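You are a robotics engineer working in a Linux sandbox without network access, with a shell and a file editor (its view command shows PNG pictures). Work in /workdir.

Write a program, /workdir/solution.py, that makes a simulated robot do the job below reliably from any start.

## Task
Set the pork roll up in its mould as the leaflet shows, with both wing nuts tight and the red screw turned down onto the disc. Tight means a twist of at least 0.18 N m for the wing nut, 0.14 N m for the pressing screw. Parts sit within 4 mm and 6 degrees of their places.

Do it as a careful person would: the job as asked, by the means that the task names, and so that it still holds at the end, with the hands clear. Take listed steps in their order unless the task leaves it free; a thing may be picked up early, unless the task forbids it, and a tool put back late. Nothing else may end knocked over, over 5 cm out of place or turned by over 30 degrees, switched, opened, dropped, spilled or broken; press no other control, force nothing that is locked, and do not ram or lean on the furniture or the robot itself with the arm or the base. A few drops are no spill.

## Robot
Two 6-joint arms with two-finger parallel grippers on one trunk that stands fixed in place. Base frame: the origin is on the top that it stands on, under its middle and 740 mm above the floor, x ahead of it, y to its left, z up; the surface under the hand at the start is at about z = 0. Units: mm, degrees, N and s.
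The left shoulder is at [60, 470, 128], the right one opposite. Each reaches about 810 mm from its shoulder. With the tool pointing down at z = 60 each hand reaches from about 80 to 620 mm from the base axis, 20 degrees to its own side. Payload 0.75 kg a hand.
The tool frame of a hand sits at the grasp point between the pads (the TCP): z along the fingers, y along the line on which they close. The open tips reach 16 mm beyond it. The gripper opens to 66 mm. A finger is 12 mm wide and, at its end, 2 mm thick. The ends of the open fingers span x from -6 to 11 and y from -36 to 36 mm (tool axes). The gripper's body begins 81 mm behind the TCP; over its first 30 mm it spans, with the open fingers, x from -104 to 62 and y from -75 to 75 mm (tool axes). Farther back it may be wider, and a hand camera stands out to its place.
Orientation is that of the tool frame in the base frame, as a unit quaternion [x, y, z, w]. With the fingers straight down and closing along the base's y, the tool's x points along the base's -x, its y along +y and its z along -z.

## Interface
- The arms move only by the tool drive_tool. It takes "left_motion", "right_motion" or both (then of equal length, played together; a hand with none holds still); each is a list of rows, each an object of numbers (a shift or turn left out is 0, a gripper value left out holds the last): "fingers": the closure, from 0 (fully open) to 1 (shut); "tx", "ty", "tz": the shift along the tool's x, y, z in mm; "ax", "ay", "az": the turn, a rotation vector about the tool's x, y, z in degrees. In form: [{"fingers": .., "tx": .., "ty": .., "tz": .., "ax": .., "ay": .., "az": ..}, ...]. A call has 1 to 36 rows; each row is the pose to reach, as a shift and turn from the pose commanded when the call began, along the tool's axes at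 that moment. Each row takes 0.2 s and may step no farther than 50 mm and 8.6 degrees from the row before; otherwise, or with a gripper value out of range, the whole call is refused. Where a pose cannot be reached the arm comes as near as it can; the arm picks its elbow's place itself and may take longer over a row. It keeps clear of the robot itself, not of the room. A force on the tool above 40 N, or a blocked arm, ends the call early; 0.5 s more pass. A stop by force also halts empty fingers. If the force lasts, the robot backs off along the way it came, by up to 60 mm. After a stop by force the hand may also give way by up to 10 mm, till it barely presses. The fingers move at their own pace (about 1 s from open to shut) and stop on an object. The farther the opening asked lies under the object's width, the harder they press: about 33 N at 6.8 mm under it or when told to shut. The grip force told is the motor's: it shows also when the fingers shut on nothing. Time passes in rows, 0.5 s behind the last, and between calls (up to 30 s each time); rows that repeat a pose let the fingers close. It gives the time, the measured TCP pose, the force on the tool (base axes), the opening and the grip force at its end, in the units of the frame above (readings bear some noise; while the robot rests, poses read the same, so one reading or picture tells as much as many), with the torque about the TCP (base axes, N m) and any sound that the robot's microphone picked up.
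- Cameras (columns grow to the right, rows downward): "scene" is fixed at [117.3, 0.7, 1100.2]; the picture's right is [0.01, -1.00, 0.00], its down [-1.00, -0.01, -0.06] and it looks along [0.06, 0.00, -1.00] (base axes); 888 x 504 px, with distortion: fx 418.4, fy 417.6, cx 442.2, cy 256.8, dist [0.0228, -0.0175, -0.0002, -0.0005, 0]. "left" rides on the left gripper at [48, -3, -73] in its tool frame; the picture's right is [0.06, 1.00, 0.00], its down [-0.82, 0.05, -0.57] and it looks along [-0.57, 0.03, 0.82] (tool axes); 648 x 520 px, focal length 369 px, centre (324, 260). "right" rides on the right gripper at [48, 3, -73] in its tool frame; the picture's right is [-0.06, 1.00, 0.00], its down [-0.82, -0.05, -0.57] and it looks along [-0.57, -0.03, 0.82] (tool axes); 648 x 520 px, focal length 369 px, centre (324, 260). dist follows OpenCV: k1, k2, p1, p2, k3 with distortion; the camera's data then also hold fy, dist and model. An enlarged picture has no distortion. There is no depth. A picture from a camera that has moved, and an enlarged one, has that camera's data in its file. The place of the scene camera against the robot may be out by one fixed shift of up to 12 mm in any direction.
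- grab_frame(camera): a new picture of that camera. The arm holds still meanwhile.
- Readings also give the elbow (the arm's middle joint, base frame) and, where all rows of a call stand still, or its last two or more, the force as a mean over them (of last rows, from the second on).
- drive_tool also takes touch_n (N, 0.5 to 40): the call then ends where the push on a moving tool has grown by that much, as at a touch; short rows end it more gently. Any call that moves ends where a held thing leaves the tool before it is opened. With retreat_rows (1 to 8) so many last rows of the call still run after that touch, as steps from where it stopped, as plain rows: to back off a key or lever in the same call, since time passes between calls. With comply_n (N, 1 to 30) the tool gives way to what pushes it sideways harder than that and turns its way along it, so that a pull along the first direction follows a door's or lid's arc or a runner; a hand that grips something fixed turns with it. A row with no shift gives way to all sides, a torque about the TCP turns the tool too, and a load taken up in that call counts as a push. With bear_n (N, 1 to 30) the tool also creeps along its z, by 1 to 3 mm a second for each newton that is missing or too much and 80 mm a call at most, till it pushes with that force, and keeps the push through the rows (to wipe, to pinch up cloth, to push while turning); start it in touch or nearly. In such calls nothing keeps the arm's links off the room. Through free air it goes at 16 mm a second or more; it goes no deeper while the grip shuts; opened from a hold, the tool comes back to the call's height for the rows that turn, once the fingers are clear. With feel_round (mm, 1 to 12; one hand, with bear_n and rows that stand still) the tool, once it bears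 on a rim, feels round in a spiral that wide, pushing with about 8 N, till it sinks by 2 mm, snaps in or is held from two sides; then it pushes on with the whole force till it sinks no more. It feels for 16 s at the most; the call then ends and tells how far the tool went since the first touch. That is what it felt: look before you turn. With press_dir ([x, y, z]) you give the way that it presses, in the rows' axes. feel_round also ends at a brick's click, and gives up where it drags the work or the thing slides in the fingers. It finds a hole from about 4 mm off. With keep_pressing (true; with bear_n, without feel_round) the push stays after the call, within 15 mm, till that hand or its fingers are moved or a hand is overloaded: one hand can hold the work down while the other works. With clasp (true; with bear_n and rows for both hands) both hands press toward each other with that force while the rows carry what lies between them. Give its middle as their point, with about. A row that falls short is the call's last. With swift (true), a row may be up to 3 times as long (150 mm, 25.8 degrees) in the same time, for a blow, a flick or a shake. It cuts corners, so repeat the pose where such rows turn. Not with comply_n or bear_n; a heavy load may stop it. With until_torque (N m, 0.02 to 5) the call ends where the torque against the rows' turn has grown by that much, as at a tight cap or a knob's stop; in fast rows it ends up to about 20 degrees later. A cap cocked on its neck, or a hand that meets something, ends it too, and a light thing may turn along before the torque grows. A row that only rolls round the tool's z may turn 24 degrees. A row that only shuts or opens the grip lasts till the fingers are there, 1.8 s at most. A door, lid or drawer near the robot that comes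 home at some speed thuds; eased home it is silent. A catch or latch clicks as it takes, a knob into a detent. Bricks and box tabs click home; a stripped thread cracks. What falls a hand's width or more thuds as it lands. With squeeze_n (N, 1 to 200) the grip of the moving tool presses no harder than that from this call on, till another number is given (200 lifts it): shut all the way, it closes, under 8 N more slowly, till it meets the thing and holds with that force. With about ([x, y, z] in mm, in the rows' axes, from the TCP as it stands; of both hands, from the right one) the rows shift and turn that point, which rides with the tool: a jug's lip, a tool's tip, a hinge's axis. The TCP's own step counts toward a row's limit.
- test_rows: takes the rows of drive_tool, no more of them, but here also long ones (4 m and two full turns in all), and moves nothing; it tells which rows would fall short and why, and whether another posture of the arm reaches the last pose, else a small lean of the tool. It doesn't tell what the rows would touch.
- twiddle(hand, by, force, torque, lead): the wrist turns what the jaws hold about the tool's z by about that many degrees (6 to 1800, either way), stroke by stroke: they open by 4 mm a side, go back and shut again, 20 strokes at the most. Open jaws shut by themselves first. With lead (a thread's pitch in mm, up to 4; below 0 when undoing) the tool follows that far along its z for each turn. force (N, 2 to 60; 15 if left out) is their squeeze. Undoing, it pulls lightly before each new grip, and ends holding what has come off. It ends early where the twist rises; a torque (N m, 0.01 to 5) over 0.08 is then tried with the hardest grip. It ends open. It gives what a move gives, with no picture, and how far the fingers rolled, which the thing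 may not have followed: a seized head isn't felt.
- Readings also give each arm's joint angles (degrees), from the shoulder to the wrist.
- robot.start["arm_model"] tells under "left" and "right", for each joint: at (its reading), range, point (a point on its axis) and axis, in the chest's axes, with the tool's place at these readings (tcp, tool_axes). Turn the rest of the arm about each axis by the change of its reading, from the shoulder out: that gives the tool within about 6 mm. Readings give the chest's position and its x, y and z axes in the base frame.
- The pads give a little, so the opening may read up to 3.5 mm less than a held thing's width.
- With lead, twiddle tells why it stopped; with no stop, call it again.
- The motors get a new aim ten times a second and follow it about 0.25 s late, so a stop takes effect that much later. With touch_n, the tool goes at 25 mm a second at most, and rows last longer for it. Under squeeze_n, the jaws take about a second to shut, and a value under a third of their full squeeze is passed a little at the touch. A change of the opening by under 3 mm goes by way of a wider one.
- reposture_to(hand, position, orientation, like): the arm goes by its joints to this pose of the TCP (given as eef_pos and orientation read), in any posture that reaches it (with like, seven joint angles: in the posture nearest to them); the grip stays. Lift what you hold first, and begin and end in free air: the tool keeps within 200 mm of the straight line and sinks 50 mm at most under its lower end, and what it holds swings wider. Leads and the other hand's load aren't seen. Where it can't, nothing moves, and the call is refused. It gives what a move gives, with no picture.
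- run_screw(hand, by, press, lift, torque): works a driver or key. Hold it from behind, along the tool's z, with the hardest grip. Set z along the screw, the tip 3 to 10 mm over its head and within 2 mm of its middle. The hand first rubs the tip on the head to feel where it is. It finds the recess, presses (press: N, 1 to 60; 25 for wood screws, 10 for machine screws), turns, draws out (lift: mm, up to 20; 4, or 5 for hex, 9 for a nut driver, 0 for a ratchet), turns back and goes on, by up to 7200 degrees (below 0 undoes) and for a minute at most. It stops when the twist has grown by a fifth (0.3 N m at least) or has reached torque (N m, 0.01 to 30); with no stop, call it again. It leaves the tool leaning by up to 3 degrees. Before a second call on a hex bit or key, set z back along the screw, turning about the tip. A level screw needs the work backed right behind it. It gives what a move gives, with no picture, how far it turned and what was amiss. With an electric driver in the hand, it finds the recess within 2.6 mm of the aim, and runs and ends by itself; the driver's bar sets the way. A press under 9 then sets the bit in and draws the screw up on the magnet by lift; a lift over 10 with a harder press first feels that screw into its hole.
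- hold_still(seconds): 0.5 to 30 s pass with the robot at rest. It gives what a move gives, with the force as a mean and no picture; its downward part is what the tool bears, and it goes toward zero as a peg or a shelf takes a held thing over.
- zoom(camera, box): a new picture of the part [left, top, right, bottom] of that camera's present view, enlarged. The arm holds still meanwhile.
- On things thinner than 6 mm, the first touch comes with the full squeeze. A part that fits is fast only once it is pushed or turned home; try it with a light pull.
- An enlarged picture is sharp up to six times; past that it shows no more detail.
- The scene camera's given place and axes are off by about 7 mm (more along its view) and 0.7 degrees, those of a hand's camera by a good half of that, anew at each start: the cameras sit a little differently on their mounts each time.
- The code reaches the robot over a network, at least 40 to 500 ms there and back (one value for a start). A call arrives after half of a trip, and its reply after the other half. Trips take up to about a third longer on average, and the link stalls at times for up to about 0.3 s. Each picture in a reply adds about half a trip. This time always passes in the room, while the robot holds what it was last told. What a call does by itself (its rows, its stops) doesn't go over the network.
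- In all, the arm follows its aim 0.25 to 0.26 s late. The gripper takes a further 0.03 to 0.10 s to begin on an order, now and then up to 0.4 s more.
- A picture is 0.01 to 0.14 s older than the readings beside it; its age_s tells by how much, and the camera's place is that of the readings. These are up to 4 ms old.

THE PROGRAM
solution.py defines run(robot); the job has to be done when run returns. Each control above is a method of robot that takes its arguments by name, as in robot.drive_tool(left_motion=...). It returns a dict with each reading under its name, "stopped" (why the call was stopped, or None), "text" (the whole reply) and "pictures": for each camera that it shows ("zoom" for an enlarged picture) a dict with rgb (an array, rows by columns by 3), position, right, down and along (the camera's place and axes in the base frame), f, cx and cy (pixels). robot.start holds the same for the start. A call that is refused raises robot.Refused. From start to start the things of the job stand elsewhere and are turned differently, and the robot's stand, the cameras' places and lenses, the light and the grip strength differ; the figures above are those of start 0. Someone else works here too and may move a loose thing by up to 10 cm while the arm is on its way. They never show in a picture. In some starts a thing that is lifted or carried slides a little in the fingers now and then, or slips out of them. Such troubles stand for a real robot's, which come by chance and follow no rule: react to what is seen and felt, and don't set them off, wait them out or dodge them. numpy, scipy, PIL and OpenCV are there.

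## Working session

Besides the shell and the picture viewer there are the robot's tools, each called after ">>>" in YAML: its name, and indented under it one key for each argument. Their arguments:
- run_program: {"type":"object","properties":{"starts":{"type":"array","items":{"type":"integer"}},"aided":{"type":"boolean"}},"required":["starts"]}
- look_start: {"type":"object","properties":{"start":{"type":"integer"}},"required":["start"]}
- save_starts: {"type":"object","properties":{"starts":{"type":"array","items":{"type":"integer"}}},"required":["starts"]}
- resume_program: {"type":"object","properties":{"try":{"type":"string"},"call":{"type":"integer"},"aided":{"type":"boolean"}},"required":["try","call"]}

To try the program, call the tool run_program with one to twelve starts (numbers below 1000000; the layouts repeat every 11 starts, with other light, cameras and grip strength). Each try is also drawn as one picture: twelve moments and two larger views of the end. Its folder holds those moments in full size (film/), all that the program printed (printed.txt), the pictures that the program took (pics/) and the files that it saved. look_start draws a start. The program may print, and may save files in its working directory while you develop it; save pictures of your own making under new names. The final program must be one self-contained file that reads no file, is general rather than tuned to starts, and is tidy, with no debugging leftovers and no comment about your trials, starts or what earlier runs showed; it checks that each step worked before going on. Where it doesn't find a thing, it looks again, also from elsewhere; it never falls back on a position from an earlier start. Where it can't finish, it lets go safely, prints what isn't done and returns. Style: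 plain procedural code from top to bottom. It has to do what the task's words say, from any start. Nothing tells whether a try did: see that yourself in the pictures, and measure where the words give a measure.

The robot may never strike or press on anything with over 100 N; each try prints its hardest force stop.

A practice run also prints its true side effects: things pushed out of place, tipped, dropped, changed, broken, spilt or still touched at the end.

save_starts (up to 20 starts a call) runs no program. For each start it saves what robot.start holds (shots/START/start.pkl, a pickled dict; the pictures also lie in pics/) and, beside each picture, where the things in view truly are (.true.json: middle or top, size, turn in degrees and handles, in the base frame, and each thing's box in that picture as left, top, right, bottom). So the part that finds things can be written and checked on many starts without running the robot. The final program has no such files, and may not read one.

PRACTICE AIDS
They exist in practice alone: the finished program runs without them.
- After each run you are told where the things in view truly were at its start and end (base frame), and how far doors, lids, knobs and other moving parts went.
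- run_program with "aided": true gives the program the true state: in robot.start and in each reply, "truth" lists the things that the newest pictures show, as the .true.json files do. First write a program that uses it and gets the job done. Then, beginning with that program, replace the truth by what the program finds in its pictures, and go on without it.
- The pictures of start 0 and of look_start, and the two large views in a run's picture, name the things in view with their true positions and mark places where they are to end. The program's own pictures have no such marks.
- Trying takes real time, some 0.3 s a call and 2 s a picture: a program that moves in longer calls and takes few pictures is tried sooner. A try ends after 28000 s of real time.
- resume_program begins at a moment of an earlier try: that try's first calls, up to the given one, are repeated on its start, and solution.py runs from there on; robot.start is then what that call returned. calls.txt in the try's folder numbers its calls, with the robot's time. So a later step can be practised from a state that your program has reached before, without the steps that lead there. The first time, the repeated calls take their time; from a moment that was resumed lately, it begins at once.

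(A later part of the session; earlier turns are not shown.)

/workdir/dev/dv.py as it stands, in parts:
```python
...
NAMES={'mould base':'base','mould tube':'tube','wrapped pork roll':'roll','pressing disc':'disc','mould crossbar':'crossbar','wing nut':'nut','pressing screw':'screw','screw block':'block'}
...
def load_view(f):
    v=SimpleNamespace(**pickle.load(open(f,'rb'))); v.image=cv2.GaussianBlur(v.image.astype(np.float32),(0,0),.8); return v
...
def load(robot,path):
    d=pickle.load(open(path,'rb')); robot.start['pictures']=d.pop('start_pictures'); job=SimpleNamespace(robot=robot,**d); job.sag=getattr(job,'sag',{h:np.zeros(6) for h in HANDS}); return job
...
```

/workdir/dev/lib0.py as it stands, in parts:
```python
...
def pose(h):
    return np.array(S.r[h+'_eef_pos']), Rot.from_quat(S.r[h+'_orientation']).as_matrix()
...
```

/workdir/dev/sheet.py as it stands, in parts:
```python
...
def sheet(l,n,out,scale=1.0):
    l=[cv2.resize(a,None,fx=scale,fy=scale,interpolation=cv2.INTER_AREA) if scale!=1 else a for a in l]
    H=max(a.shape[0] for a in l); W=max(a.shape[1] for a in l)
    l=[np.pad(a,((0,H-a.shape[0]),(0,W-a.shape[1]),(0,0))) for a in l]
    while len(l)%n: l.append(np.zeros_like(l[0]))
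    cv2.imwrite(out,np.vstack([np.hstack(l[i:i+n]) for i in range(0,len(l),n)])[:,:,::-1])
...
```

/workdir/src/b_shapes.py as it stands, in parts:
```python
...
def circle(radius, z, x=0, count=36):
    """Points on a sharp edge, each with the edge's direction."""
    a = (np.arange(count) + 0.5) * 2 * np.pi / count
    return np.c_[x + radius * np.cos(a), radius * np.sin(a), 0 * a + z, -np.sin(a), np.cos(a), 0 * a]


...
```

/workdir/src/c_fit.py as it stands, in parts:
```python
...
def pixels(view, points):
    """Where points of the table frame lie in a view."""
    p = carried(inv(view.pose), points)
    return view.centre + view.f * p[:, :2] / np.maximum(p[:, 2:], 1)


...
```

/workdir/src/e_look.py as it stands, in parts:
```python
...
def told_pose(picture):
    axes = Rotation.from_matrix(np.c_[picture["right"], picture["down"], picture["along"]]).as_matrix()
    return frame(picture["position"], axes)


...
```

```bash
cd /workdir; cat src/h_turn.py src/i_run.py; cat dev/dv.py dev/whole.py; cat solution.py
```

```text
# ---------------------------------------------------------------- tightening

def turning(running, width, final, twist):
    """How a part is turned on its thread: the grip that runs it down and its width in that, the grip that
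    tightens it, and the twist to be read then, which has the wrist's friction and a margin in it."""
    return SimpleNamespace(running=running, width=width, final=final, twist=twist)


TURNING = {"nut": turning(shift(z=9) @ spin("z", 90) @ grip_pose("nut"), 38.6, shift(z=3.5) @ grip_pose("nut") @ shift(-2), 0.245),
           "screw": turning(grip_pose("screw"), 14.5, grip_pose("screw"), 0.2)}
STROKE = 200


def roll(job, hand, angle, step, **options):
    """Rolls the tool about its own axis, by at most so many degrees a row. Gives the reason if it stopped early."""
    count = min(36, int(abs(angle) / step) + 1)
    return drive(job, hand, [job.aim[hand] @ spin("z", angle * (k + 1) / count) for k in range(count)], **options)


def measure_on_thread(job, hand, thing):
    """Measures how high a nut or screw stands on its thread and how it is turned, and how the mould has crept with it."""
    view, screens, form = look(job, hand), bodies(job, [thing]), SHAPES[thing.kind]
    results = []
    for turn in sorted(range(-80, 91, 10), key=abs):
        pose = slid_onto_edges(view, form, thing.pose @ spin("z", turn), (0, 0, GRIPS[thing.kind].top), screens, 50)
        results.append(fit([view], form, pose, [1.5, 1.5, 1.5, 0.05, 0.05, 15], screens, (8, 6, 4, 3, 2)))
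        if results[-1].share > 0.8:
            break
    result = max(results, key=share_of)
    note(job, "thread", thing, view, result, screens)
    log("truth", [(t["foot_top_z"][0], t["yaw"], t["tilt"]) for t in DV.truth or [] if t["name"] in NAMES and NAMES[t["name"]] == thing.kind and norm(t["centre"][:2] - thing.pose[:2, 3]) < 20])
    if result.share < 0.55:
        raise Trouble(f"the {thing.kind} is not to be seen on its thread")
    move_mould(job, shift(*(result.pose - thing.pose)[:2, 3]) @ job.base.pose, MOULD_TOP)
    thing.pose = upright(result.pose, result.pose[2, 3])


def grip_on_thread(job, hand, thing, grip):
    """Rolls the open hand back round a nut or screw and grips it. Gives the angle through which the hand can turn it."""
    thing.pose = max((thing.pose @ spin("z", turn) for turn in TWO_WAYS), key=lambda pose: sweep(job, hand, pose, grip))
    back = -SIDE[hand] * (joints_to_read(job, hand, thing.pose @ grip) - joints_for(hand, job.aim[hand]))[5]
    if roll(job, hand, back, 23, until_torque=0.15):
        raise Trouble(f"the {hand} hand met something beside the {thing.kind}")
    measure_on_thread(job, hand, thing)
    settle(job, hand, thing.pose @ grip, 0.9)
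    state(job, hand, thing.pose @ grip, "ready")
    set_fingers(job, hand, 0)
    return min(STROKE, sweep(job, hand, thing.pose, grip))


def let_go_on_thread(job, hand, thing, gripped):
    """Opens the hand and notes how far the part has come since the tool had the pose in which it gripped."""
    angle = (heading((inv(gripped) @ tool_pose(job, hand))[:, 0]) + 20) % 360 - 20
    state(job, hand, None, f"rolled {angle:.0f}")
    thing.pose = shift(z=-PITCH[thing.kind] * angle / 360) @ thing.pose @ spin("z", -angle)
    set_fingers(job, hand, 58 if thing.kind == "nut" else 66)


def twist_at_rest(job, hand, mark):
    """The twist that the hand exerts once it has come to rest, as a mean where it is near its mark."""
    twists = [call(job, "hold_still", seconds=1.5)[hand + "_ft_torque"][2]]
    if twists[0] > mark - 0.06:
        twists = [call(job, "hold_still", seconds=0.5)[hand + "_ft_torque"][2] for _ in range(5)]
    log("twist %.3f" % np.mean(twists), twists, "lag %.2f" % (joints_for(hand, job.aim[hand]) - read_joints(job, hand))[5], read_joints(job, hand)[5], opening(job, hand), job.reading[hand + "_wrist_force"])
    return np.mean(twists)


def tighten(job, hand, thing, angle):
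    """Twists on in small steps, through an angle at most. Tells whether the twist came up to its mark,
    or stayed just under it, as it does when the whole mould begins to turn."""
    mark, twists = TURNING[thing.kind].twist, [0]
    while angle > 0 and opening(job, hand) > GRIPS[thing.kind].width - 5:
        step = np.clip((mark - twists[-1]) / 0.02, 2, 6)
        roll(job, hand, step, 3)
        angle -= step
        twists.append(twist_at_rest(job, hand, mark))
        if twists[-1] > mark or min(twists[-5:]) > mark - 0.035:
            return True
    return False


def reach_thread(job, thing, grip):
    """Brings the open hand that reaches it best down round a nut or screw. Gives that hand."""
    options = {hand: best_pick(job, hand, thing, thing.pose, grip) for hand in HANDS}
    hand = min(HANDS, key=lambda h: cost(options[h]))
    if cost(options[hand]) == np.inf:
        raise Trouble(f"no hand reaches the {thing.kind} from above")
    thing.pose = options[hand][1]
    park(job, OTHER[hand])
    set_fingers(job, hand, 58 if thing.kind == "nut" else 66)
    travel(job, hand, shift(z=30) @ thing.pose @ grip)
    measure_on_thread(job, hand, thing)
    settle(job, hand, shift(z=18) @ thing.pose @ grip, 1)
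    settle(job, hand, thing.pose @ grip, 1.5)
    return hand


def turn_down(job, thing):
    """Turns a nut or screw down its thread, stroke by stroke, and tightens it. Gives the hand that did."""
    how, rest = TURNING[thing.kind], seat_for(job, thing).rest
    hand = reach_thread(job, thing, how.running)
    for _ in range(40):
        angle, gripped = grip_on_thread(job, hand, thing, how.running), tool_pose(job, hand)
        near_end = thing.pose[2, 3] < rest + PITCH[thing.kind] * STROKE / 360 + 1.6
        held = abs(opening(job, hand) - how.width) < 4.5
        seated = held and roll(job, hand, angle, 6 if near_end else 23, until_torque=0.13) and near_end
        let_go_on_thread(job, hand, thing, gripped)
        if seated:
            angle, gripped = grip_on_thread(job, hand, thing, how.final), tool_pose(job, hand)
            thing.tight = tighten(job, hand, thing, min(angle, 100))
            let_go_on_thread(job, hand, thing, gripped)
            settle(job, hand, shift(z=45 * thing.tight + (how.running - how.final)[2, 3]) @ tool_pose(job, hand), 2, tries=2)
            if thing.tight:
                measure_on_thread(job, hand, thing)
                return hand
    raise Trouble(f"the {thing.kind} does not come tight")


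# ---------------------------------------------------------------- the job

def new_thing(job, kind):
    job.things.append(SimpleNamespace(kind=kind, pose=None, in_hand=None, askew=False, post=0, fitted=False, tight=False))
    return job.things[-1]


def new_job(robot):
    job = SimpleNamespace(robot=robot, reading=robot.start, things=[], held={h: None for h in HANDS},
                          error={h: np.zeros(18) for h in HANDS}, sag={h: np.zeros(6) for h in HANDS},
                          sightings={}, mounts_seen={}, scene_error=np.eye(4))
    job.aim = {h: read_tool(job, h) for h in HANDS}
    job.mount = {h: inv(job.aim[h]) @ told_pose(robot.start["pictures"][h]) for h in HANDS}
    job.base, job.block = new_thing(job, "base"), new_thing(job, "block")
    job.parts = [new_thing(job, kind) for kind in ("tube", "roll", "disc", "crossbar", "nut", "nut", "screw")]
    return job


def get_bearings(job):
    """Finds the base, calibrates both arms on it, makes sure that it stood still meanwhile, and finds the parts."""
    for thing in job.things:
        thing.pose, thing.fitted = None, False
    search(job, job.base)
    job.base.pose = upright(job.base.pose, 0)
    for hand in ("right", "left"):
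        calibrate(job, hand)
        if hand == "right":
            anchor_to_robot(job, hand)
        log(hand, len(job.sightings[hand]), job.error[hand], job.base.pose[:3, 3])
        park(job, hand)
    before = job.base.pose
    for thing in survey(job, [job.base, *job.parts]):
        search(job, thing)
    after = upright(turned_like("base", job.base.pose, before), 0)
    job.base.pose, job.base.fitted = before, True
    log("base stood", to_six(inv(before) @ after))
    if norm(corners_of(job.base, after) - corners_of(job.base), axis=1).max() > 3:
        raise Trouble("the base was moved while the arms took their bearings")
    nuts = sorted((thing for thing in job.parts if thing.kind == "nut"), key=lambda nut: nut.pose[1, 3])
    nuts[0].post, nuts[1].post = sorted((-POST_X, POST_X), key=lambda x: x * job.base.pose[1, 0])


def assemble(job, thing, wary):
    """Does what is left to do for a part: brings it to its place, tightens it if it has a thread, and checks it."""
    hand = "right" if job.base.pose[1, 3] < 0 else "left"
    if thing.pose is None:
        search(job, thing)
    if not thing.fitted:
        hand = bring(job, thing, wary)
    if thing.kind in PITCH and not thing.tight:
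        hand = turn_down(job, thing)
    if not inspect(job, hand, [t for t in job.parts if t is thing or t.fitted and t.kind == "crossbar"]):
        raise Trouble(f"the {thing.kind} is not to be seen in its place")


def withdraw(job):
    """Draws both hands up from their work and parks them. A hand that holds a part keeps it."""
    for hand in HANDS:
        thing = job.held[hand]
        if thing and not holds(job, hand, thing.kind):
            thing.pose, job.held[hand] = None, None
        if not job.held[hand]:
            set_fingers(job, hand, min(66, opening(job, hand) + 25))
        if tool_pose(job, hand)[2, 3] < 240:
            tool = tool_pose(job, hand)
            lead_along(job, hand, straight(job, hand, tool, shift(z=40) @ tool, 6))
    for hand in HANDS:
        park(job, hand)


def recover(job, thing):
    """After a step has failed, looks where the mould stands and whether the part has ended up on the table."""
    withdraw(job)
    hand = OTHER[holder(job, thing) or ("left" if job.base.pose[1, 3] < 0 else "right")]
    if not inspect(job, hand, []):
        raise Trouble("the mould is not to be seen")
    park(job, hand)
    loose = [t for t in job.parts if not t.fitted and t is not thing]
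    if not holder(job, thing) and not any(t is thing for t in survey(job, [*loose, thing])):
        thing.fitted = thing.tight = False


def leave(job):
    """Sets a part that is still held back where it came from, and parks the hands."""
    withdraw(job)
    for hand in HANDS:
        if job.held[hand]:
            put(job, hand, table_seat(job.held[hand], job.held[hand].pose))
            park(job, hand)


def attempt(step, *arguments):
    """Runs a step. Tells whether it worked, and prints why if it did not."""
    try:
        step(*arguments)
    except Trouble as trouble:
        print(f"Trouble: {trouble}.")
        log("TROUBLE", trouble)
        return False
    return True


def run(robot):
    job = new_job(robot)
    left = list(job.parts)
    ready = any(attempt(get_bearings, job) for _ in range(3))
    failures = 0
    while ready and left and failures < 5:
        if attempt(assemble, job, left[0], failures == 0):
            save(job, f"done{8 - len(left)}")
            left, failures = left[1:], 0
        else:
            failures += 1
            attempt(recover, job, left[0])
    any(attempt(leave, job) for _ in range(2))
    if left:
        print("Not done:", ", ".join(f"the {t.kind} is not {'tight ' * (t.kind in PITCH)}in its place" for t in left) + ".")
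    else:
        print("The pork roll is set up in its mould; both wing nuts and the pressing screw are tight.")
import glob,pickle,time,os,sys
FILES=sorted(glob.glob('/workdir/src/*.py'))
FILES=[f for f in FILES if not f.endswith('b2_parts.py')]; FILES.insert(2,'/workdir/src/b2_parts.py')
def source(): return ''.join(open(f).read() for f in FILES)
for f in FILES: exec(compile(open(f).read(),f,'exec'))
np.set_printoptions(precision=2, suppress=True, linewidth=200)
NAMES={'mould base':'base','mould tube':'tube','wrapped pork roll':'roll','pressing disc':'disc','mould crossbar':'crossbar','wing nut':'nut','pressing screw':'screw','screw block':'block'}
DV=SimpleNamespace(n=0,f=None,views=[],t0=time.time())
def log(*a):
    if DV.f is None: DV.f=open('log.txt','w')
    print(f'[{DV.n}]',*a,file=DV.f,flush=True)
def draw(view,form,pose,screens=(),k=1.0,crop=None,img=None):
    if img is None: img=cv2.resize(np.clip(view.image,0,255).astype(np.uint8),None,fx=k,fy=k,interpolation=cv2.INTER_CUBIC)
    rows=visible_edges(view,form,pose,screens)
    if len(rows):
        u,n=edge_pixels(view,pose,rows); d,f=nearest_edges(view,u,n,rows[:,6:],2)
        for p,ok in zip(u,f&(abs(d)<1.2)): cv2.circle(img,tuple(int(v) for v in np.round((p*k-.5)*4)),5,(255,0,255) if ok else (0,255,255),-1,cv2.LINE_AA,2)
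        if crop:
            c=(u.min(0)+u.max(0))/2*k; x,y=int(max(0,min(img.shape[1]-crop,c[0]-crop/2))),int(max(0,min(img.shape[0]-crop,c[1]-crop/2))); img=img[y:y+crop,x:x+crop]
    return img
_call=call
def call(job,control,**a):
    r=_call(job,control,**a); DV.n+=1
    if r.get('stopped'): log('STOP',control,r['stopped'])
    for k in r:
        if 'sound' in k or 'heard' in k: log('SOUND',k,r[k])
    if r.get('pictures'): DV.truth=r.get('truth'); DV.pic=list(r['pictures'].values())[0]
    return r
_look=look
def look(job,*a,**k):
    v=_look(job,*a,**k); v.n=DV.n; v.truth=getattr(DV,'truth',None)
    os.makedirs('views',exist_ok=True); pickle.dump({**vars(v),'image':DV.pic['rgb'],'things':[(t.kind,t.pose) for t in job.things],'job':{k:x for k,x in vars(job).items() if k not in ('robot','reading','sightings')},'reading':{k:x for k,x in job.reading.items() if k not in ('pictures','text')}},open(f'views/{DV.n:04d}.pkl','wb'))
    return v
def load_view(f):
    v=SimpleNamespace(**pickle.load(open(f,'rb'))); v.image=cv2.GaussianBlur(v.image.astype(np.float32),(0,0),.8); return v
def true_things(job):
    for t in job.robot.start['truth']:
        if t['name'] in NAMES:
            th=new_thing(job,NAMES[t['name']],shift(*t['centre'][:2],t['foot_top_z'][0])@spin('z',t['yaw']))
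    job.base=get(job,'base')
def get(job,kind,i=0): return [t for t in job.things if t.kind==kind][i]
def save(job,name):
    log('DONE',name,'clock',job.reading['clock'],'real %.0f'%(time.time()-DV.t0))
def load(robot,path):
    d=pickle.load(open(path,'rb')); robot.start['pictures']=d.pop('start_pictures'); job=SimpleNamespace(robot=robot,**d); job.sag=getattr(job,'sag',{h:np.zeros(6) for h in HANDS}); return job
from PIL import Image
def note(job,what,thing,view,result,screens,ref=None,pivot=np.eye(4),form=None):
    ref=thing.pose if ref is None else ref
    log(what,thing.kind,'view',view.n,'share %.2f'%result.share,result.count,'moved',to_six(inv(ref)@result.pose@pivot),'at',result.pose[:3,3],'tilt %.2f'%tilt(result.pose))
    os.makedirs('fits',exist_ok=True); Image.fromarray(draw(view,form or SHAPES[thing.kind],result.pose,screens)).save(f'fits/{view.n:04d}_{what.split()[0]}_{thing.kind}.jpg',quality=90)
def state(job,h,goal=None,tag=''):
    r=job.reading; T=tool_pose(job,h)
    log(tag,h,'pos',T[:3,3],'' if goal is None else f'off {T[:3,3]-goal[:3,3]} {to_six(inv(goal)@T)[3:]}','F',np.array(r[h+'_wrist_force']),'T',np.array(r[h+'_ft_torque']),'open',r[h+'_opening'],r[h+'_grasp_force'],'q6',read_joints(job,h)[5])
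def snap(job,cam,name,points=None,most=3):
    v=look(job,cam,points,most=most); os.makedirs('fits',exist_ok=True); Image.fromarray(DV.pic['rgb']).save(f'fits/{v.n:04d}_{name}.png'); 
    if DV.truth: log('truth',[(NAMES[t['name']],t['centre'],t['yaw'],t['tilt']) for t in DV.truth if t['name'] in NAMES and abs(t['centre'][0]-240)<10 and abs(t['centre'][1])<100 and 'base' not in t['name']])
    return v
def tr(job,h,names=('wing nut',),near=(240,40),rad=90):
    call(job,'grab_frame',camera='scene' if h is None else h)
    return [(t['name'][-5:],t['centre'],t['yaw'],t['tilt']) for t in DV.truth or [] if t['name'] in names and norm(np.subtract(t['centre'][:2],near))<rad]
def drop(job,thing,height,dice,to=None):
    """dev only: takes a part, carries it and lets it go on the way"""
    opts=[(best_pick(job,h,thing,thing.pose,grip_pose(thing.kind,l)),h,l) for h in HANDS for l in (0,-15,15)]
    (c,pose),h,l=min(opts,key=lambda o:o[0][0]+abs(o[2])/4)
    thing.pose=pose
    if not take(job,h,thing,grip_pose(thing.kind,l)): return False
    T=tool_pose(job,h); to=np.array([dice.uniform(300,380),SIDE[h]*dice.uniform(200,300)]) if to is None else np.array(to)
    a=dice.uniform(0,6.28); d=np.array([np.cos(a),np.sin(a),dice.uniform(0,1)]); d/=norm(d)
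    goal=shift(*(np.r_[to,height]-held_pose(job,h)[:3,3]-d*75))@T; goal=shift(z=max(0,20-(goal@thing.in_hand)[2,3]))@goal
    travel(job,h,goal)
    w=GRIPS[thing.kind].width
    drive(job,h,[shift(*(d*25*k))@job.aim[h] for k in range(1,6)],[0]+[min(66,w+25)]*4)
    job.held[h]=None; thing.pose=None; withdraw(job)
    return True
def truth_of(job,kind):
    call(job,'grab_frame',camera='scene'); return [(t['centre'],t['yaw'],t['tilt']) for t in DV.truth if NAMES.get(t['name'])==kind]
import sys; sys.path.insert(0,'/workdir/dev')
from dv import *
import sys; sys.path.insert(0,'/workdir/dev')
from dv import *
def run(robot):
    job=new_job(robot); get_bearings(job); dice=np.random.default_rng(int(job.parts[0].pose[0,3]))
    for th in job.parts[4:6]+job.parts[:4]+job.parts[6:]:
        for k in range(4 if th.kind=='nut' else 2):
            H=dice.uniform(50,190)
            try:
                to={'nut':(360,-120) if th is job.parts[4] else (230,-230),'tube':(420,120),'roll':(250,330),'disc':(420,330),'crossbar':(400,-260),'screw':(330,-300)}[th.kind]
                if not drop(job,th,H,dice,to): continue
            except Trouble as e: print(e); withdraw(job)
            t=truth_of(job,th.kind); t=[min(t,key=lambda t:norm(np.subtract(t[0][:2],to)))] if t else t; print(th.kind,'%.0f'%H,t)
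            if not t or t[0][2]>5 or survey(job,[th]): break
    survey(job,[])
```

```bash
cd /workdir; ls runs | tr '\n' ' '; echo; grep -l "left the tool" runs/*/log.txt; for f in $(grep -l "left the tool" runs/*/log.txt); do echo == $f; grep -B4 "STOP.*left the tool" $f | cut -c1-170; done | head -90
```

```text
002_start0 003_start0 004_start0 005_start0 006_start0 006_start4 006_start6 007_start0 008_start0 008_start4 008_start6 009_start1 010_start1 011_start4 012_start0 013_start0 014_start0 014_start1 014_start13 015_start0 015_start1 016_start0 017_start0 017_start1 017_start10 017_start11 017_start2 017_start3 017_start4 017_start5 017_start6 017_start7 017_start8 017_start9 018_start4 019_start0 019_start4 020_start0 020_start1 020_start2 020_start4 021_start4 022_start4 023_start3 023_start4 023_start5 023_start6 024_start3 024_start6 025_start3 026_start3 027_start3 028_start20 028_start21 028_start3 028_start5 029_start0 029_start1 029_start2 
runs/020_start4/log.txt
runs/021_start4/log.txt
runs/022_start4/log.txt
runs/028_start3/log.txt
runs/028_start5/log.txt
runs/029_start1/log.txt
== runs/020_start4/log.txt
[391] opened right pos [240.92  -2.72 183.  ] off [0.44 0.95 0.7 ] [ 0.02 -0.1  -0.39] F [-4.4 -9.3 -3.9] T [ 0.21 -0.02  0.01] open 65.9 0.1 q6 162.9
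[393] thread nut view 393 share 0.93 71 moved [-0.27 -0.01 -0.2   0.   -0.    0.35] at [240.5   -3.64 156.05] tilt 0.00
[393] truth [(157.0, -98.0, 0)]
[395] ready right pos [239.84  -4.09 179.59] off [-0.69 -0.74  0.29] [-0.06  0.35 -0.04] F [ 0.5  2.1 -4.5] T [ 0.16 -0.15 -0.02] open 65.9 0.1 q6 -17.1
[397] STOP drive_tool stopped in row 29 (right hand): the held thing left the tool; the commanded pose is now the measured one
== runs/021_start4/log.txt
[11] STOP drive_tool stopped in row 5 (right hand): the torque grew by the amount asked; the commanded pose is now the measured one
[11] rolled right pos [234.01   7.72 183.29] off [-4.54  9.89 -0.51] [-1.52 -1.37 78.56] F [-0.4  0.7  0.8] T [ 0.16  0.   -0.07] open 3.1 21.4 q6 64.1
[14] thread nut view 14 share 0.28 85 moved [ -1.45  -6.13  -0.67   0.     0.   -26.45] at [244.33  -4.85 163.73] tilt 0.00
[14] truth [(163.0, 2.0, 0)]
[20] STOP drive_tool stopped in row 3 (right hand): the held thing left the tool; the commanded pose is now the measured one
--
[26] STOP drive_tool stopped in row 5 (right hand): the torque grew by the amount asked; the commanded pose is now the measured one
[26] rolled right pos [226.22   4.63 177.37] off [-12.33   6.79  -5.23] [-0.86 -0.2  76.96] F [-1.2 -3.3  1. ] T [ 0.12 -0.03  0.04] open 2.0 20.6 q6 63.3
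[30] thread nut view 30 share 0.28 81 moved [  0.68  -6.03   0.2    0.     0.   -30.32] at [244.57  -2.73 163.4 ] tilt 0.00
[30] truth [(163.0, -160.0, 0)]
[35] STOP drive_tool stopped in row 4 (right hand): the held thing left the tool; the commanded pose is now the measured one
[35] rolled right pos [222.84   1.8  182.86] off [-15.72   3.97   0.86] [-0.66  0.05 48.56] F [0.6 0.7 1. ] T [0.1 0.  0. ] open 0.0 16.3 q6 35.1
[38] thread nut view 38 share 0.30 88 moved [-2.65  0.46 -2.66 -0.    0.   27.41] at [237.64  -5.01 159.94] tilt 0.00
[38] truth [(163.0, -168.0, 0)]
[48] STOP drive_tool stopped in row 7 (right hand): the held thing left the tool; the commanded pose is now the measured one
--
[56] STOP drive_tool stopped in row 5 (right hand): the torque grew by the amount asked; the commanded pose is now the measured one
[56] rolled right pos [228.43   3.83 180.06] off [-10.12   6.    -0.74] [-0.79 -0.3  77.18] F [-0.1  3.8  0.4] T [-0.25  0.    0.11] open 3.0 20.4 q6 63.3
[62] thread nut view 62 share 0.26 82 moved [ 2.97 -0.96  1.96 -0.    0.   -1.22] at [239.91   0.33 163.36] tilt 0.00
[62] truth [(163.0, -156.0, 0)]
[70] STOP drive_tool stopped in row 6 (right hand): the held thing left the tool; the commanded pose is now the measured one
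--
[79] STOP drive_tool stopped in row 6 (right hand): the torque grew by the amount asked; the commanded pose is now the measured one
[79] rolled right pos [229.23   5.52 183.29] off [-9.32  7.68  3.69] [-1.94 -0.39 97.74] F [-0.8 -4.5  1.2] T [0.08 0.   0.06] open 5.2 20.9 q6 83.7
[82] thread nut view 82 share 0.22 87 moved [  3.61  -0.88   2.45  -0.     0.   -49.96] at [239.94   0.97 162.65] tilt 0.00
[82] truth [(163.0, -154.0, 0)]
[88] STOP drive_tool stopped in row 6 (right hand): the held thing left the tool; the commanded pose is now the measured one
== runs/022_start4/log.txt
[222] ends 5 q6 22.1 cmd 23.6 z 0.2 Tz 0.15 open 37.2 [(147.0, -91.0), (157.0, 22.0)]
[224] ends 6 q6 26.5 cmd 27.6 z 0.3 Tz 0.2 open 36.6 [(147.0, -92.0), (157.0, 20.0)]
[226] ends 7 q6 30.7 cmd 31.6 z 0.3 Tz 0.05 open 36.0 [(147.0, -93.0), (157.0, 19.0)]
[228] ends 8 q6 33.7 cmd 35.6 z 0.3 Tz 0.28 open 35.3 [(147.0, -94.0), (157.0, 19.0)]
[229] STOP drive_tool stopped in row 4 (right hand): the held thing left the tool; the commanded pose is now the measured one
== runs/028_start3/log.txt
[120] shut left pos [326.   405.42  30.02] off [-0.33  0.37  0.09] [-0.04  0.31  0.21] F [ 2.6 -0.6  0.3] T [-0.08 -0.16  0.01] open 16.8 33.3 q6 0.0
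[121] in hand (kept 0.75) disc view 121 share 0.87 139 moved [ 0.05  0.32  0.1  -0.03  0.03  0.  ] at [323.16 406.57   0.53] tilt 0.35
[123] in hand (kept 0.90) disc view 123 share 0.89 139 moved [-0.1   0.01  0.06  0.01  0.16  0.  ] at [320.56 407.88  24.13] tilt 1.25
[123] way left 18 60 5 4
[124] STOP drive_tool stopped in row 23 (left hand): the held thing left the tool; the commanded pose is now the measured one
--
[147] shut left pos [329.17 169.74  29.87] off [ 1.42 -0.23  0.08] [-0.23 -0.44  0.45] F [-0.5  0.6 -0.1] T [0.1  0.13 0.04] open 16.6 33.0 q6 3.5
[148] in hand (kept 0.78) disc view 148 share 0.89 141 moved [-0.24  0.27  0.22  0.13  0.55 -0.  ] at [326.29 173.18   0.3 ] tilt 0.15
[150] in hand (kept 0.89) disc view 150 share 0.87 141 moved [-0.13  0.01  0.09  0.05  0.21 -0.  ] at [323.75 176.19  22.39] tilt 1.35
[150] way left 18 60 4 13
[151] STOP drive_tool stopped in row 7 (left hand): the held thing left the tool; the commanded pose is now the measured one
== runs/028_start5/log.txt
[136] shut right pos [ 158.56 -197.44   19.52] off [ 0.65 -0.6  -0.97] [ 0.26  0.13 -0.05] F [-0.5 -1.3  2.6] T [ 0.29 -0.04 -0.03] open 27.9 33.5 q6 10.5
[137] in hand (kept 0.81) crossbar view 137 share 0.97 128 moved [ 0.28  0.2  -0.6   0.05  0.1   0.06] at [ 157.96 -198.48    1.1 ] tilt 0.37
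[139] in hand (kept 0.95) crossbar view 139 share 0.95 128 moved [-0.06  0.01  0.08 -0.04 -0.27 -0.03] at [ 155.84 -203.15   23.27] tilt 0.59
[139] way right 18 60 4 3
[140] STOP drive_tool stopped in row 7 (right hand): the held thing left the tool; the commanded pose is now the measured one
--
[589] measure screw view 589 share 0.86 65 moved [ 3.69  1.16 -0.07 -0.    0.   -1.44] at [ 259.71 -349.61    7.93] tilt 0.00
[594] measure screw view 594 share 0.92 73 moved [ 0.15  0.05 -0.03 -0.    0.    0.01] at [ 259.75 -349.76    7.91] tilt 0.01
[600] shut right pos [ 258.38 -342.33   79.1 ] off [-1.69  0.04 -0.34] [ 0.66  0.04 -0.01] F [ 1.  -0.1  0.2] T [ 0.09 -0.06  0.03] open 14.2 32.7 q6 150.1
[601] in hand (kept 0.66) screw view 601 share 0.83 71 moved [-0.36  0.12 -0.25 -0.04  0.07  0.13] at [ 257.49 -349.78    8.32] tilt 0.51
[602] STOP drive_tool stopped in row 10 (right hand): the held thing left the tool; the commanded pose is now the measured one
--
[623] shut right pos [ 259.91 -343.01   79.98] off [ 0.51 -0.44  0.58] [-0.43  0.01  0.33] F [-0.8  0.9  5.2] T [-0.04  0.11 -0.05] open 14.1 33.1 q6 147.1
[624] in hand (kept 0.50) screw view 624 share 0.82 71 moved [-0.02  0.32 -0.21  0.06  0.07  0.15] at [ 261.33 -349.71    8.08] tilt 0.56
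[626] in hand (kept 0.77) screw view 626 share 0.86 71 moved [ 0.46  0.05 -0.83  0.16  0.84  0.15] at [ 259.41 -349.39   58.68] tilt 0.57
[626] way right 18 60 5 22
[627] STOP drive_tool stopped in row 8 (right hand): the held thing left the tool; the commanded pose is now the measured one
== runs/029_start1/log.txt
[254] measure screw view 254 share 0.71 72 moved [ 0.19 -0.14 -0.09  0.    0.    0.35] at [ 368.08 -251.74    7.78] tilt 0.00
[257] shut right pos [ 367.86 -251.46   80.66] off [-0.22  0.28 -0.42] [-0.04 -0.11 -0.14] F [-1.2  0.   2.8] T [ 0.09 -0.07 -0.01] open 13.9 33.1 q6 -28.0
[258] slides 0.75 -> 0.76
[258] in hand (kept 0.28) screw view 258 share 0.75 71 moved [-0.7   0.38  1.22 -0.02  1.08  0.15] at [ 367.2  -251.72    6.51] tilt 0.97
[259] STOP drive_tool stopped in row 10 (right hand): the held thing left the tool; the commanded pose is now the measured one
```

```bash
cd /workdir; cat dev/t21.py | head -40; cat dev/ed.py dev/sheet.py dev/sumlog.py; ls runs/029_start0 runs/029_start0/views | tr '\n' ' '; cat runs/029_start*/printed.txt | cut -c1-200
```

```text
import sys; sys.path.insert(0,'/workdir/dev')
from dv import *
def job_of(v):
    j=SimpleNamespace(**v.job); j.reading=v.reading; return j
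if __name__=='__main__':
  for n in (152,155,160):
    v=load_view(f'runs/024_start3/views/{n:04d}.pkl'); j=job_of(v)
    h='right'; q=read_joints(j,h); print(n,tool_pose(j,h)[:3,3],read_tool(j,h)[:3,3],j.aim[h][:3,3],q,joints_for(h,j.aim[h])-q,j.sag[h],v.reading[h+'_wrist_force'])
    b=arm_balls(j,h,q,50,False); d=np.hypot(b[:,0],b[:,1])-b[:,3]; i=d.argmin(); print('  nearest to axis',d[i],b[i])
def sub(f,a,b):
    f='/workdir/src/'+f; s=open(f).read(); assert s.count(a)==1,(f,s.count(a),a); open(f,'w').write(s.replace(a,b))
import sys,numpy as np,cv2
def sheet(l,n,out,scale=1.0):
    l=[cv2.resize(a,None,fx=scale,fy=scale,interpolation=cv2.INTER_AREA) if scale!=1 else a for a in l]
    H=max(a.shape[0] for a in l); W=max(a.shape[1] for a in l)
    l=[np.pad(a,((0,H-a.shape[0]),(0,W-a.shape[1]),(0,0))) for a in l]
    while len(l)%n: l.append(np.zeros_like(l[0]))
    cv2.imwrite(out,np.vstack([np.hstack(l[i:i+n]) for i in range(0,len(l),n)])[:,:,::-1])
if __name__=='__main__':
    ims=[]
    for f in sys.argv[4:]:
        a=cv2.imread(f)[:,:,::-1].copy(); cv2.putText(a,f.split('/')[-1],(4,18),0,.6,(255,255,0),2); ims.append(a)
    sheet(ims,int(sys.argv[2]),sys.argv[1],float(sys.argv[3]))
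import sys,re,glob
for d in sys.argv[1:]:
    L=open(d+'/log.txt').read().split('\n'); print('==',d)
    last=None
    for i,l in enumerate(L):
        w=l.split(' ',1)[-1]; show=False
        m=re.search(r'share ([\d.]+) (\d+) moved \[([^\]]*)\]',l)
        if m: sh=float(m[1]); mv=[float(x) for x in m[3].split()]
        if w.startswith(('TROUBLE','SOUND')) or w.startswith('STOP') and 'torque grew' not in w: show=True
        if w.startswith('in hand'):
            first=any(' shut ' in x for x in L[i-2:i]); show=sh<.7 or not first and (max(map(abs,mv[:3]))>1.5 or max(map(abs,mv[3:]))>2.5)
        if w.startswith('measure'): show=sh<.7 or max(map(abs,mv[:2]))>8
        if w.startswith(('hover','mould base','fine','sits','thread')): show=sh<.65 or w.startswith('hover') and max(map(abs,mv[:2]))>2
        if w.startswith('lowered'): show=float(re.search(r'off \[([^\]]*)\]',l)[1].split()[2])>3.5
        if w.startswith('shut'): show=max(abs(float(x)) for x in re.search(r'off \[([^\]]*)\]',l)[1].split())>2.5
        if w.startswith('pulled'): show=float(re.search(r'off \[([^\]]*)\]',l)[1].split()[2])>1.5
        if w.startswith('twist') and not L[i+1].split(' ',1)[-1].startswith('twist'): print(l.split(' lag')[0],'steps',sum('twist' in x for x in L[max(0,i-25):i+1]))
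        if w.startswith('DONE done7'): show=True
        if show: print(re.sub(r' +',' ',l)[:170])
runs/029_start0: calls.txt film film.png fits log.txt pics printed.txt solution.py views  runs/029_start0/views: 0003.pkl 0004.pkl 0005.pkl 0007.pkl 0009.pkl 0011.pkl 0013.pkl 0015.pkl 0017.pkl 0020.pkl 0022.pkl 0024.pkl 0026.pkl 0028.pkl 0030.pkl 0032.pkl 0034.pkl 0036.pkl 0038.pkl 0040.pkl 0042.pkl 0043.pkl 0044.pkl 0047.pkl 0050.pkl 0054.pkl 0056.pkl 0064.pkl 0065.pkl 0066.pkl 0069.pkl 0078.pkl 0081.pkl 0090.pkl 0108.pkl 0109.pkl 0110.pkl 0113.pkl 0116.pkl 0119.pkl 0121.pkl 0126.pkl 0128.pkl 0136.pkl 0137.pkl 0138.pkl 0141.pkl 0144.pkl 0148.pkl 0150.pkl 0158.pkl 0159.pkl 0160.pkl 0163.pkl 0166.pkl 0172.pkl 0174.pkl 0184.pkl 0189.pkl 0194.pkl 0196.pkl 0208.pkl 0209.pkl 0210.pkl 0213.pkl 0217.pkl 0224.pkl 0226.pkl 0235.pkl 0237.pkl 0243.pkl 0245.pkl 0254.pkl 0256.pkl 0262.pkl 0264.pkl 0272.pkl 0273.pkl 0274.pkl 0277.pkl 0281.pkl 0283.pkl 0284.pkl 0285.pkl 0288.pkl 0291.pkl 0297.pkl 0299.pkl 0309.pkl 0311.pkl 0316.pkl 0318.pkl 0326.pkl 0327.pkl 0328.pkl nut 183 [([346.0, -100.0, 22.0], -99.0, 0)]
the nut is not in the fingers
nut 180 [([337.0, -102.0, 22.0], -101.0, 0)]
nut 178 [([187.0, -216.0, 12.0], -86.0, 0)]
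nut 111 [([239.0, -171.0, 12.0], -82.0, 0)]
nut 164 [([350.0, -310.0, 9.0], -114.0, 90)]
the left hand was stopped on its way: the arm fell short
tube 84 [([467.0, 179.0, 55.0], -127.0, 0)]
tube 117 [([330.0, 27.0, 35.0], -166.0, 84)]
roll 156 [([214.0, 462.0, 25.0], 6.0, 90)]
disc 120 [([442.0, 301.0, 13.0], -58.0, 0)]
crossbar 157 [([336.0, -262.0, 16.0], -89.0, 9)]
screw 59 [([470.0, -170.0, 7.0], 34.0, 88)]
nut 141 [([285.0, -60.0, 10.0], -123.0, 81)]
nut 71 [([190.0, -253.0, 12.0], -91.0, 0)]
nut 131 [([261.0, -195.0, 12.0], -92.0, 0)]
nut 160 [([316.0, -185.0, 9.0], -99.0, 90)]
tube 68 [([452.0, 256.0, 30.0], 6.0, 90)]
roll 182 [([97.0, 278.0, 25.0], 66.0, 90)]
disc 100 [([399.0, 259.0, 15.0], -76.0, 128)]
crossbar 139 [([429.0, -164.0, 5.0], -50.0, 0)]
crossbar 100 [([388.0, -188.0, 5.0], -40.0, 0)]
the right hand was stopped: stopped in row 10 (right hand): the held thing left the tool; the commanded pose is now the measured one
screw 159 [([367.0, -251.0, 44.0], -115.0, 0)]
screw 162 [([357.0, -366.0, 7.0], -105.0, 88)]
nut 138 [([414.0, -135.0, 12.0], -90.0, 0)]
nut 106 [([349.0, -103.0, 9.0], -51.0, 90)]
nut 65 [([232.0, -195.0, 8.0], -56.0, 120)]
the robot refused a call: row 1 steps farther than a row can; nothing moved
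Traceback (most recent call last):
  File "/workdir/src/d_arm.py", line 126, in call
    reply = getattr(job.robot, control)(**arguments)
Refused: row 1 steps farther than a row can; nothing moved

The above exception was the direct cause of the following exception:

Traceback (most recent call last):
  File "solution.py", line 10, in run
    if not drop(job,th,H,dice,to): continue
           ~~~~^^^^^^^^^^^^^^^^^^
  File "/workdir/dev/dv.py", line 73, in drop
    job.held[h]=None; thing.pose=None; withdraw(job)
                                       ~~~~~~~~^^^^^
  File "/workdir/src/i_run.py", line 68, in withdraw
    park(job, hand)
    ~~~~^^^^^^^^^^^
  File "/workdir/src/e_look.py", line 152, in park
    travel(job, hand, goal)
    ~~~~~~^^^^^^^^^^^^^^^^^
  File "/workdir/src/d_arm.py", line 232, in travel
    stopped = follow(job, hand, way[1:])
  File "/workdir/src/d_arm.py", line 164, in follow
    stopped = drive(job, hand, rows + rows[-1:], **options)
  File "/workdir/src/d_arm.py", line 139, in drive
    stopped = call(job, "drive_tool", **{hand + "_motion": rows}, **options)["stopped"]
              ~~~~^^^^^^^^^^^^^^^^^^^^^^^^^^^^^^^^^^^^^^^^^^^^^^^^^^^^^^^^^^
  File "/workdir/dev/dv.py", line 23, in call
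    r=_call(job,control,**a); DV.n+=1
  File "/workdir/src/d_arm.py", line 128, in call
    raise Trouble(f"the robot refused a call: {refusal}") from refusal
dv.Trouble: the robot refused a call: row 1 steps farther than a row can; nothing moved

During handling of the above exception, another exception occurred:

Traceback (most recent call last):
  File "/workdir/src/d_arm.py", line 126, in call
    reply = getattr(job.robot, control)(**arguments)
Refused: row 1 steps farther than a row can; nothing moved

The above exception was the direct cause of the following exception:

Traceback (most recent call last):
  File "solution.py", line 11, in run
    except Trouble as e: print(e); withdraw(job)
                                   ~~~~~~~~^^^^^
  File "/workdir/src/i_run.py", line 68, in withdraw
    park(job, hand)
    ~~~~^^^^^^^^^^^
  File "/workdir/src/e_look.py", line 152, in park
    travel(job, hand, goal)
    ~~~~~~^^^^^^^^^^^^^^^^^
  File "/workdir/src/d_arm.py", line 232, in travel
    stopped = follow(job, hand, way[1:])
  File "/workdir/src/d_arm.py", line 164, in follow
    stopped = drive(job, hand, rows + rows[-1:], **options)
  File "/workdir/src/d_arm.py", line 139, in drive
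    stopped = call(job, "drive_tool", **{hand + "_motion": rows}, **options)["stopped"]
              ~~~~^^^^^^^^^^^^^^^^^^^^^^^^^^^^^^^^^^^^^^^^^^^^^^^^^^^^^^^^^^
  File "/workdir/dev/dv.py", line 23, in call
    r=_call(job,control,**a); DV.n+=1
  File "/workdir/src/d_arm.py", line 128, in call
    raise Trouble(f"the robot refused a call: {refusal}") from refusal
dv.Trouble: the robot refused a call: row 1 steps farther than a row can; nothing moved
```

```bash
cd /workdir; ls runs/029_start1/views | tail -5; python3 - <<'E'
import sys; sys.path.insert(0,'/workdir/dev')
from t21 import *
for r in ('029_start0','029_start1'):
    fs=sorted(glob.glob(f'runs/{r}/views/*.pkl'))
    for f in fs[:3]+fs[-3:]:
        v=load_view(f); print(f,v.camera,v.f,v.image.shape,v.centre,v.pose[:3,2], v.pose[:3,0])
    print([(t['name'],t['centre'],t['yaw'],t['tilt'],t['size']) for t in v.truth])
E
tail -4 runs/029_start1/calls.txt | cut -c1-200; tail -12 runs/029_start2/log.txt | cut -c1-200; tail -5 runs/029_start2/calls.txt | cut -c1-300
```

```text
0278.pkl
0280.pkl
0287.pkl
0288.pkl
0289.pkl
runs/029_start0/views/0003.pkl scene 1088.0 (505, 888, 3) [ 82.8 324.4] [ 0.06  0.   -1.  ] [ 0.01 -1.   -0.  ]
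runs/029_start0/views/0004.pkl scene 1093.2 (505, 888, 3) [442.9 326. ] [ 0.06  0.   -1.  ] [ 0.01 -1.   -0.  ]
runs/029_start0/views/0005.pkl scene 1088.0 (505, 888, 3) [801.3 326.9] [ 0.06  0.   -1.  ] [ 0.01 -1.   -0.  ]
runs/029_start0/views/0326.pkl scene 1088.0 (505, 888, 3) [ 77.7 301. ] [ 0.06  0.   -1.  ] [ 0.01 -1.   -0.  ]
runs/029_start0/views/0327.pkl scene 1088.0 (505, 888, 3) [438.9 303.6] [ 0.06  0.   -1.  ] [ 0.01 -1.   -0.  ]
runs/029_start0/views/0328.pkl scene 1082.5 (505, 888, 3) [795.6 304.6] [ 0.06  0.   -1.  ] [ 0.01 -1.   -0.  ]
[('mould tube', [566.0, -136.0, 30.0], -28.0, 90, [59.0, 59.0, 110.0]), ('wrapped pork roll', [214.0, 462.0, 25.0], 6.0, 90, [50.0, 50.0, 100.0]), ('pressing disc', [369.0, 320.0, 13.0], -60.0, 0, [52.0, 52.0, 26.0]), ('mould crossbar', [336.0, -262.0, 16.0], -89.0, 9, [144.0, 28.0, 10.0]), ('wing nut', [284.0, -259.0, 12.0], -107.0, 0, [39.0, 18.0, 24.0]), ('wing nut', [350.0, -309.0, 9.0], -116.0, 86, [39.0, 18.0, 24.0]), ('pressing screw', [470.0, -170.0, 7.0], 34.0, 88, [58.0, 15.0, 72.0]), ('screw block', [193.0, -375.0, 18.0], -128.0, 0, [70.0, 70.0, 36.0])]
runs/029_start1/views/0003.pkl scene 1267.4 (505, 888, 3) [ 195.5 -194.1] [ 0.07  0.22 -0.97] [ 0.95 -0.3   0.  ]
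runs/029_start1/views/0004.pkl scene 922.8 (505, 888, 3) [376.7 144. ] [ 0.07  0.22 -0.97] [ 0.95 -0.3   0.  ]
runs/029_start1/views/0005.pkl scene 1038.4 (505, 888, 3) [476.2 450.7] [ 0.07  0.22 -0.97] [ 0.95 -0.3   0.  ]
runs/029_start1/views/0287.pkl scene 1259.6 (505, 888, 3) [ 191.5 -188.4] [ 0.07  0.22 -0.97] [ 0.95 -0.3   0.  ]
runs/029_start1/views/0288.pkl scene 922.8 (505, 888, 3) [372.6 148. ] [ 0.07  0.22 -0.97] [ 0.95 -0.3   0.  ]
runs/029_start1/views/0289.pkl scene 1038.4 (505, 888, 3) [471.6 452.9] [ 0.07  0.22 -0.97] [ 0.95 -0.3   0.  ]
[('mould tube', [539.0, 265.0, 30.0], 6.0, 90, [59.0, 59.0, 110.0]), ('wrapped pork roll', [97.0, 278.0, 25.0], 66.0, 90, [50.0, 50.0, 100.0]), ('pressing disc', [399.0, 259.0, 15.0], -76.0, 128, [52.0, 52.0, 26.0]), ('mould crossbar', [388.0, -188.0, 5.0], -40.0, 0, [144.0, 28.0, 10.0]), ('wing nut', [285.0, -60.0, 10.0], -123.0, 81, [39.0, 18.0, 24.0]), ('wing nut', [337.0, -174.0, 9.0], -20.0, 89, [39.0, 18.0, 24.0]), ('pressing screw', [357.0, -366.0, 7.0], -105.0, 88, [58.0, 15.0, 72.0]), ('screw block', [366.0, -252.0, 18.0], -112.0, 0, [70.0, 70.0, 36.0])]
286 535.6 s grab_frame
287 536.0 s zoom
288 536.3 s zoom
289 536.7 s zoom
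[104] way right 18 60 2 1
[109] way right 18 60 3 2
[112] way left 18 60 3 2
[114] measure tube view 114 share 0.94 213 moved [-0.04  1.27  0.25  0.    0.01  0.  ] at [314.03 183.83   0.08] tilt 0.01
[117] measure tube view 117 share 0.94 235 moved [ 0.27  0.08  0.06 -0.    0.02 -0.  ] at [314.29 183.7    0.14] tilt 0.03
[121] shut left pos [316.51 181.55 106.22] off [-0.22  0.29 -0.22] [ 0.13  0.06 -0.06] F [0.8 0.  6.2] T [-0.09  0.15  0.02] open 58.5 32.4 q6 2.8
[122] in hand (kept 0.78) tube view 122 share 0.90 262 moved [ 0.25 -0.17  0.07 -0.17  0.12  0.  ] at [313.91 183.95   0.07] tilt 0.21
[124] in hand (kept 0.93) tube view 124 share 0.93 262 moved [-0.    0.01  0.   -0.11 -0.09  0.  ] at [312.13 185.98  20.32] tilt 0.95
[124] way left 18 60 2 1
[126] SOUND heard thud
[128] way left 18 60 2 1
[130] way left 18 60 2 1
126 250.3 s drive_tool
127 251.4 s drive_tool
128 252.5 s drive_tool
129 253.9 s drive_tool
130 255.0 s drive_tool
```

```bash
cd /workdir; python3 - <<'E'
import sys; sys.path.insert(0,'/workdir/dev')
from t21 import *
from sheet import sheet
out=[]
for r in ('029_start0','029_start1'):
    fs=sorted(glob.glob(f'runs/{r}/views/*.pkl'))[-3:]
    vs=[load_view(f) for f in fs]
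    T={}
    for v in vs:
        for t in v.truth: T[t['name'],round(t['centre'][0])]=t
    for t in T.values():
        if t['name'] not in NAMES or t['name']=='mould base': continue
        v=min(vs,key=lambda v:norm((pixels(v,[t['centre']])[0]-(444,252))/(444,252)))
        c=pixels(v,[t['centre']])[0]; 
        M=np.array([[1.6,0,120-1.6*c[0]],[0,1.6,120-1.6*c[1]]]); out.append(cv2.warpAffine(np.clip(v.image,0,255).astype(np.uint8),M,(240,240),flags=cv2.INTER_CUBIC))
sheet(out,6,'v/a.png')
E
```

```text
(no output)
```

View /workdir/v/a.png

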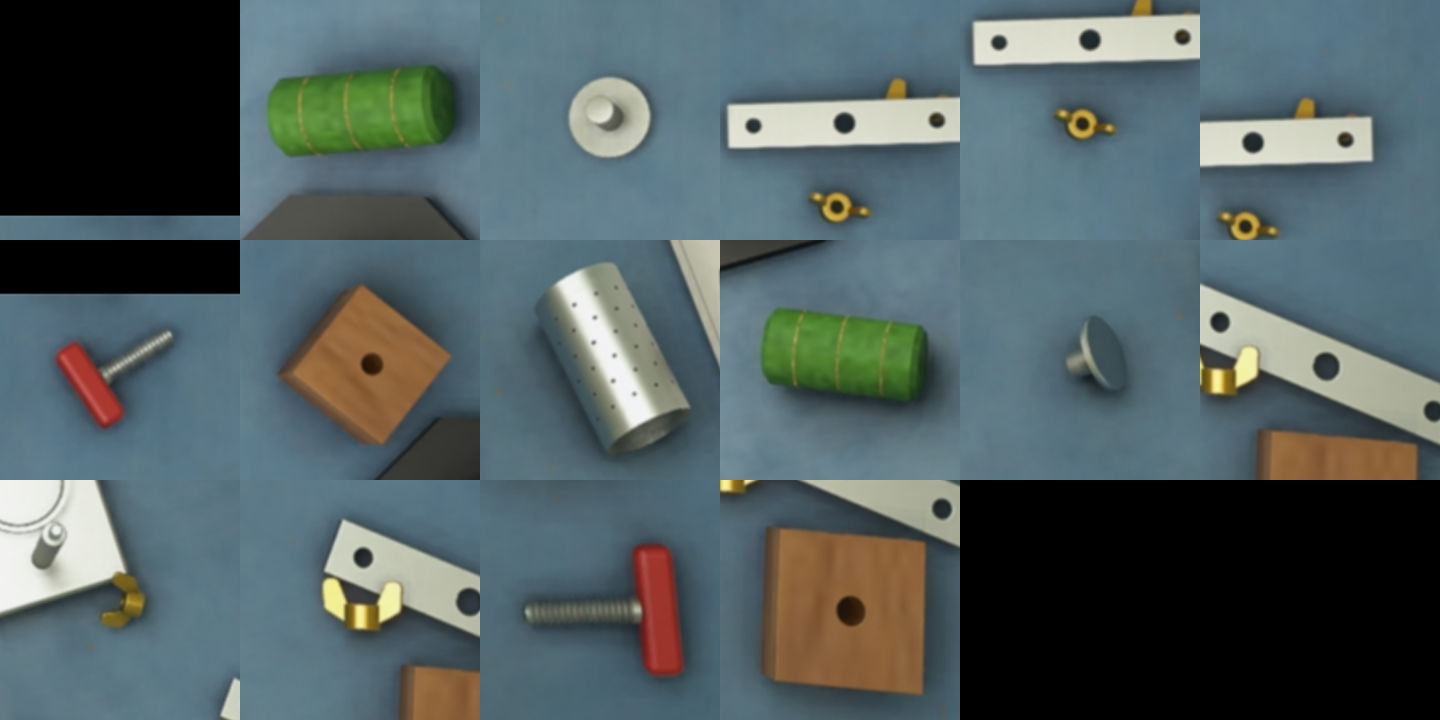

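```bash
cd /workdir; python3 - <<'E'
import sys; sys.path.insert(0,'/workdir/dev')
from t21 import *
from sheet import sheet
out=[]
for s in (0,1,2,5):
    st=pickle.load(open(f'shots/{s}/start.pkl','rb')); p=st['pictures']['scene']
    v=SimpleNamespace(pose=told_pose(p),f=p['f'],centre=np.array([p['cx'],p['cy']])); im=p['rgb'].copy()
    for x in range(-200,801,100):
        for y in range(-800,801,100):
            u=pixels(v,[(x,y,0)])[0]; cv2.circle(im,tuple(int(a) for a in u),3 if x==0 or y==0 else 1,(255,255,0),-1)
    out.append(im)
sheet(out,2,'v/a.png',0.85)
E
```

```text
(no output)
```

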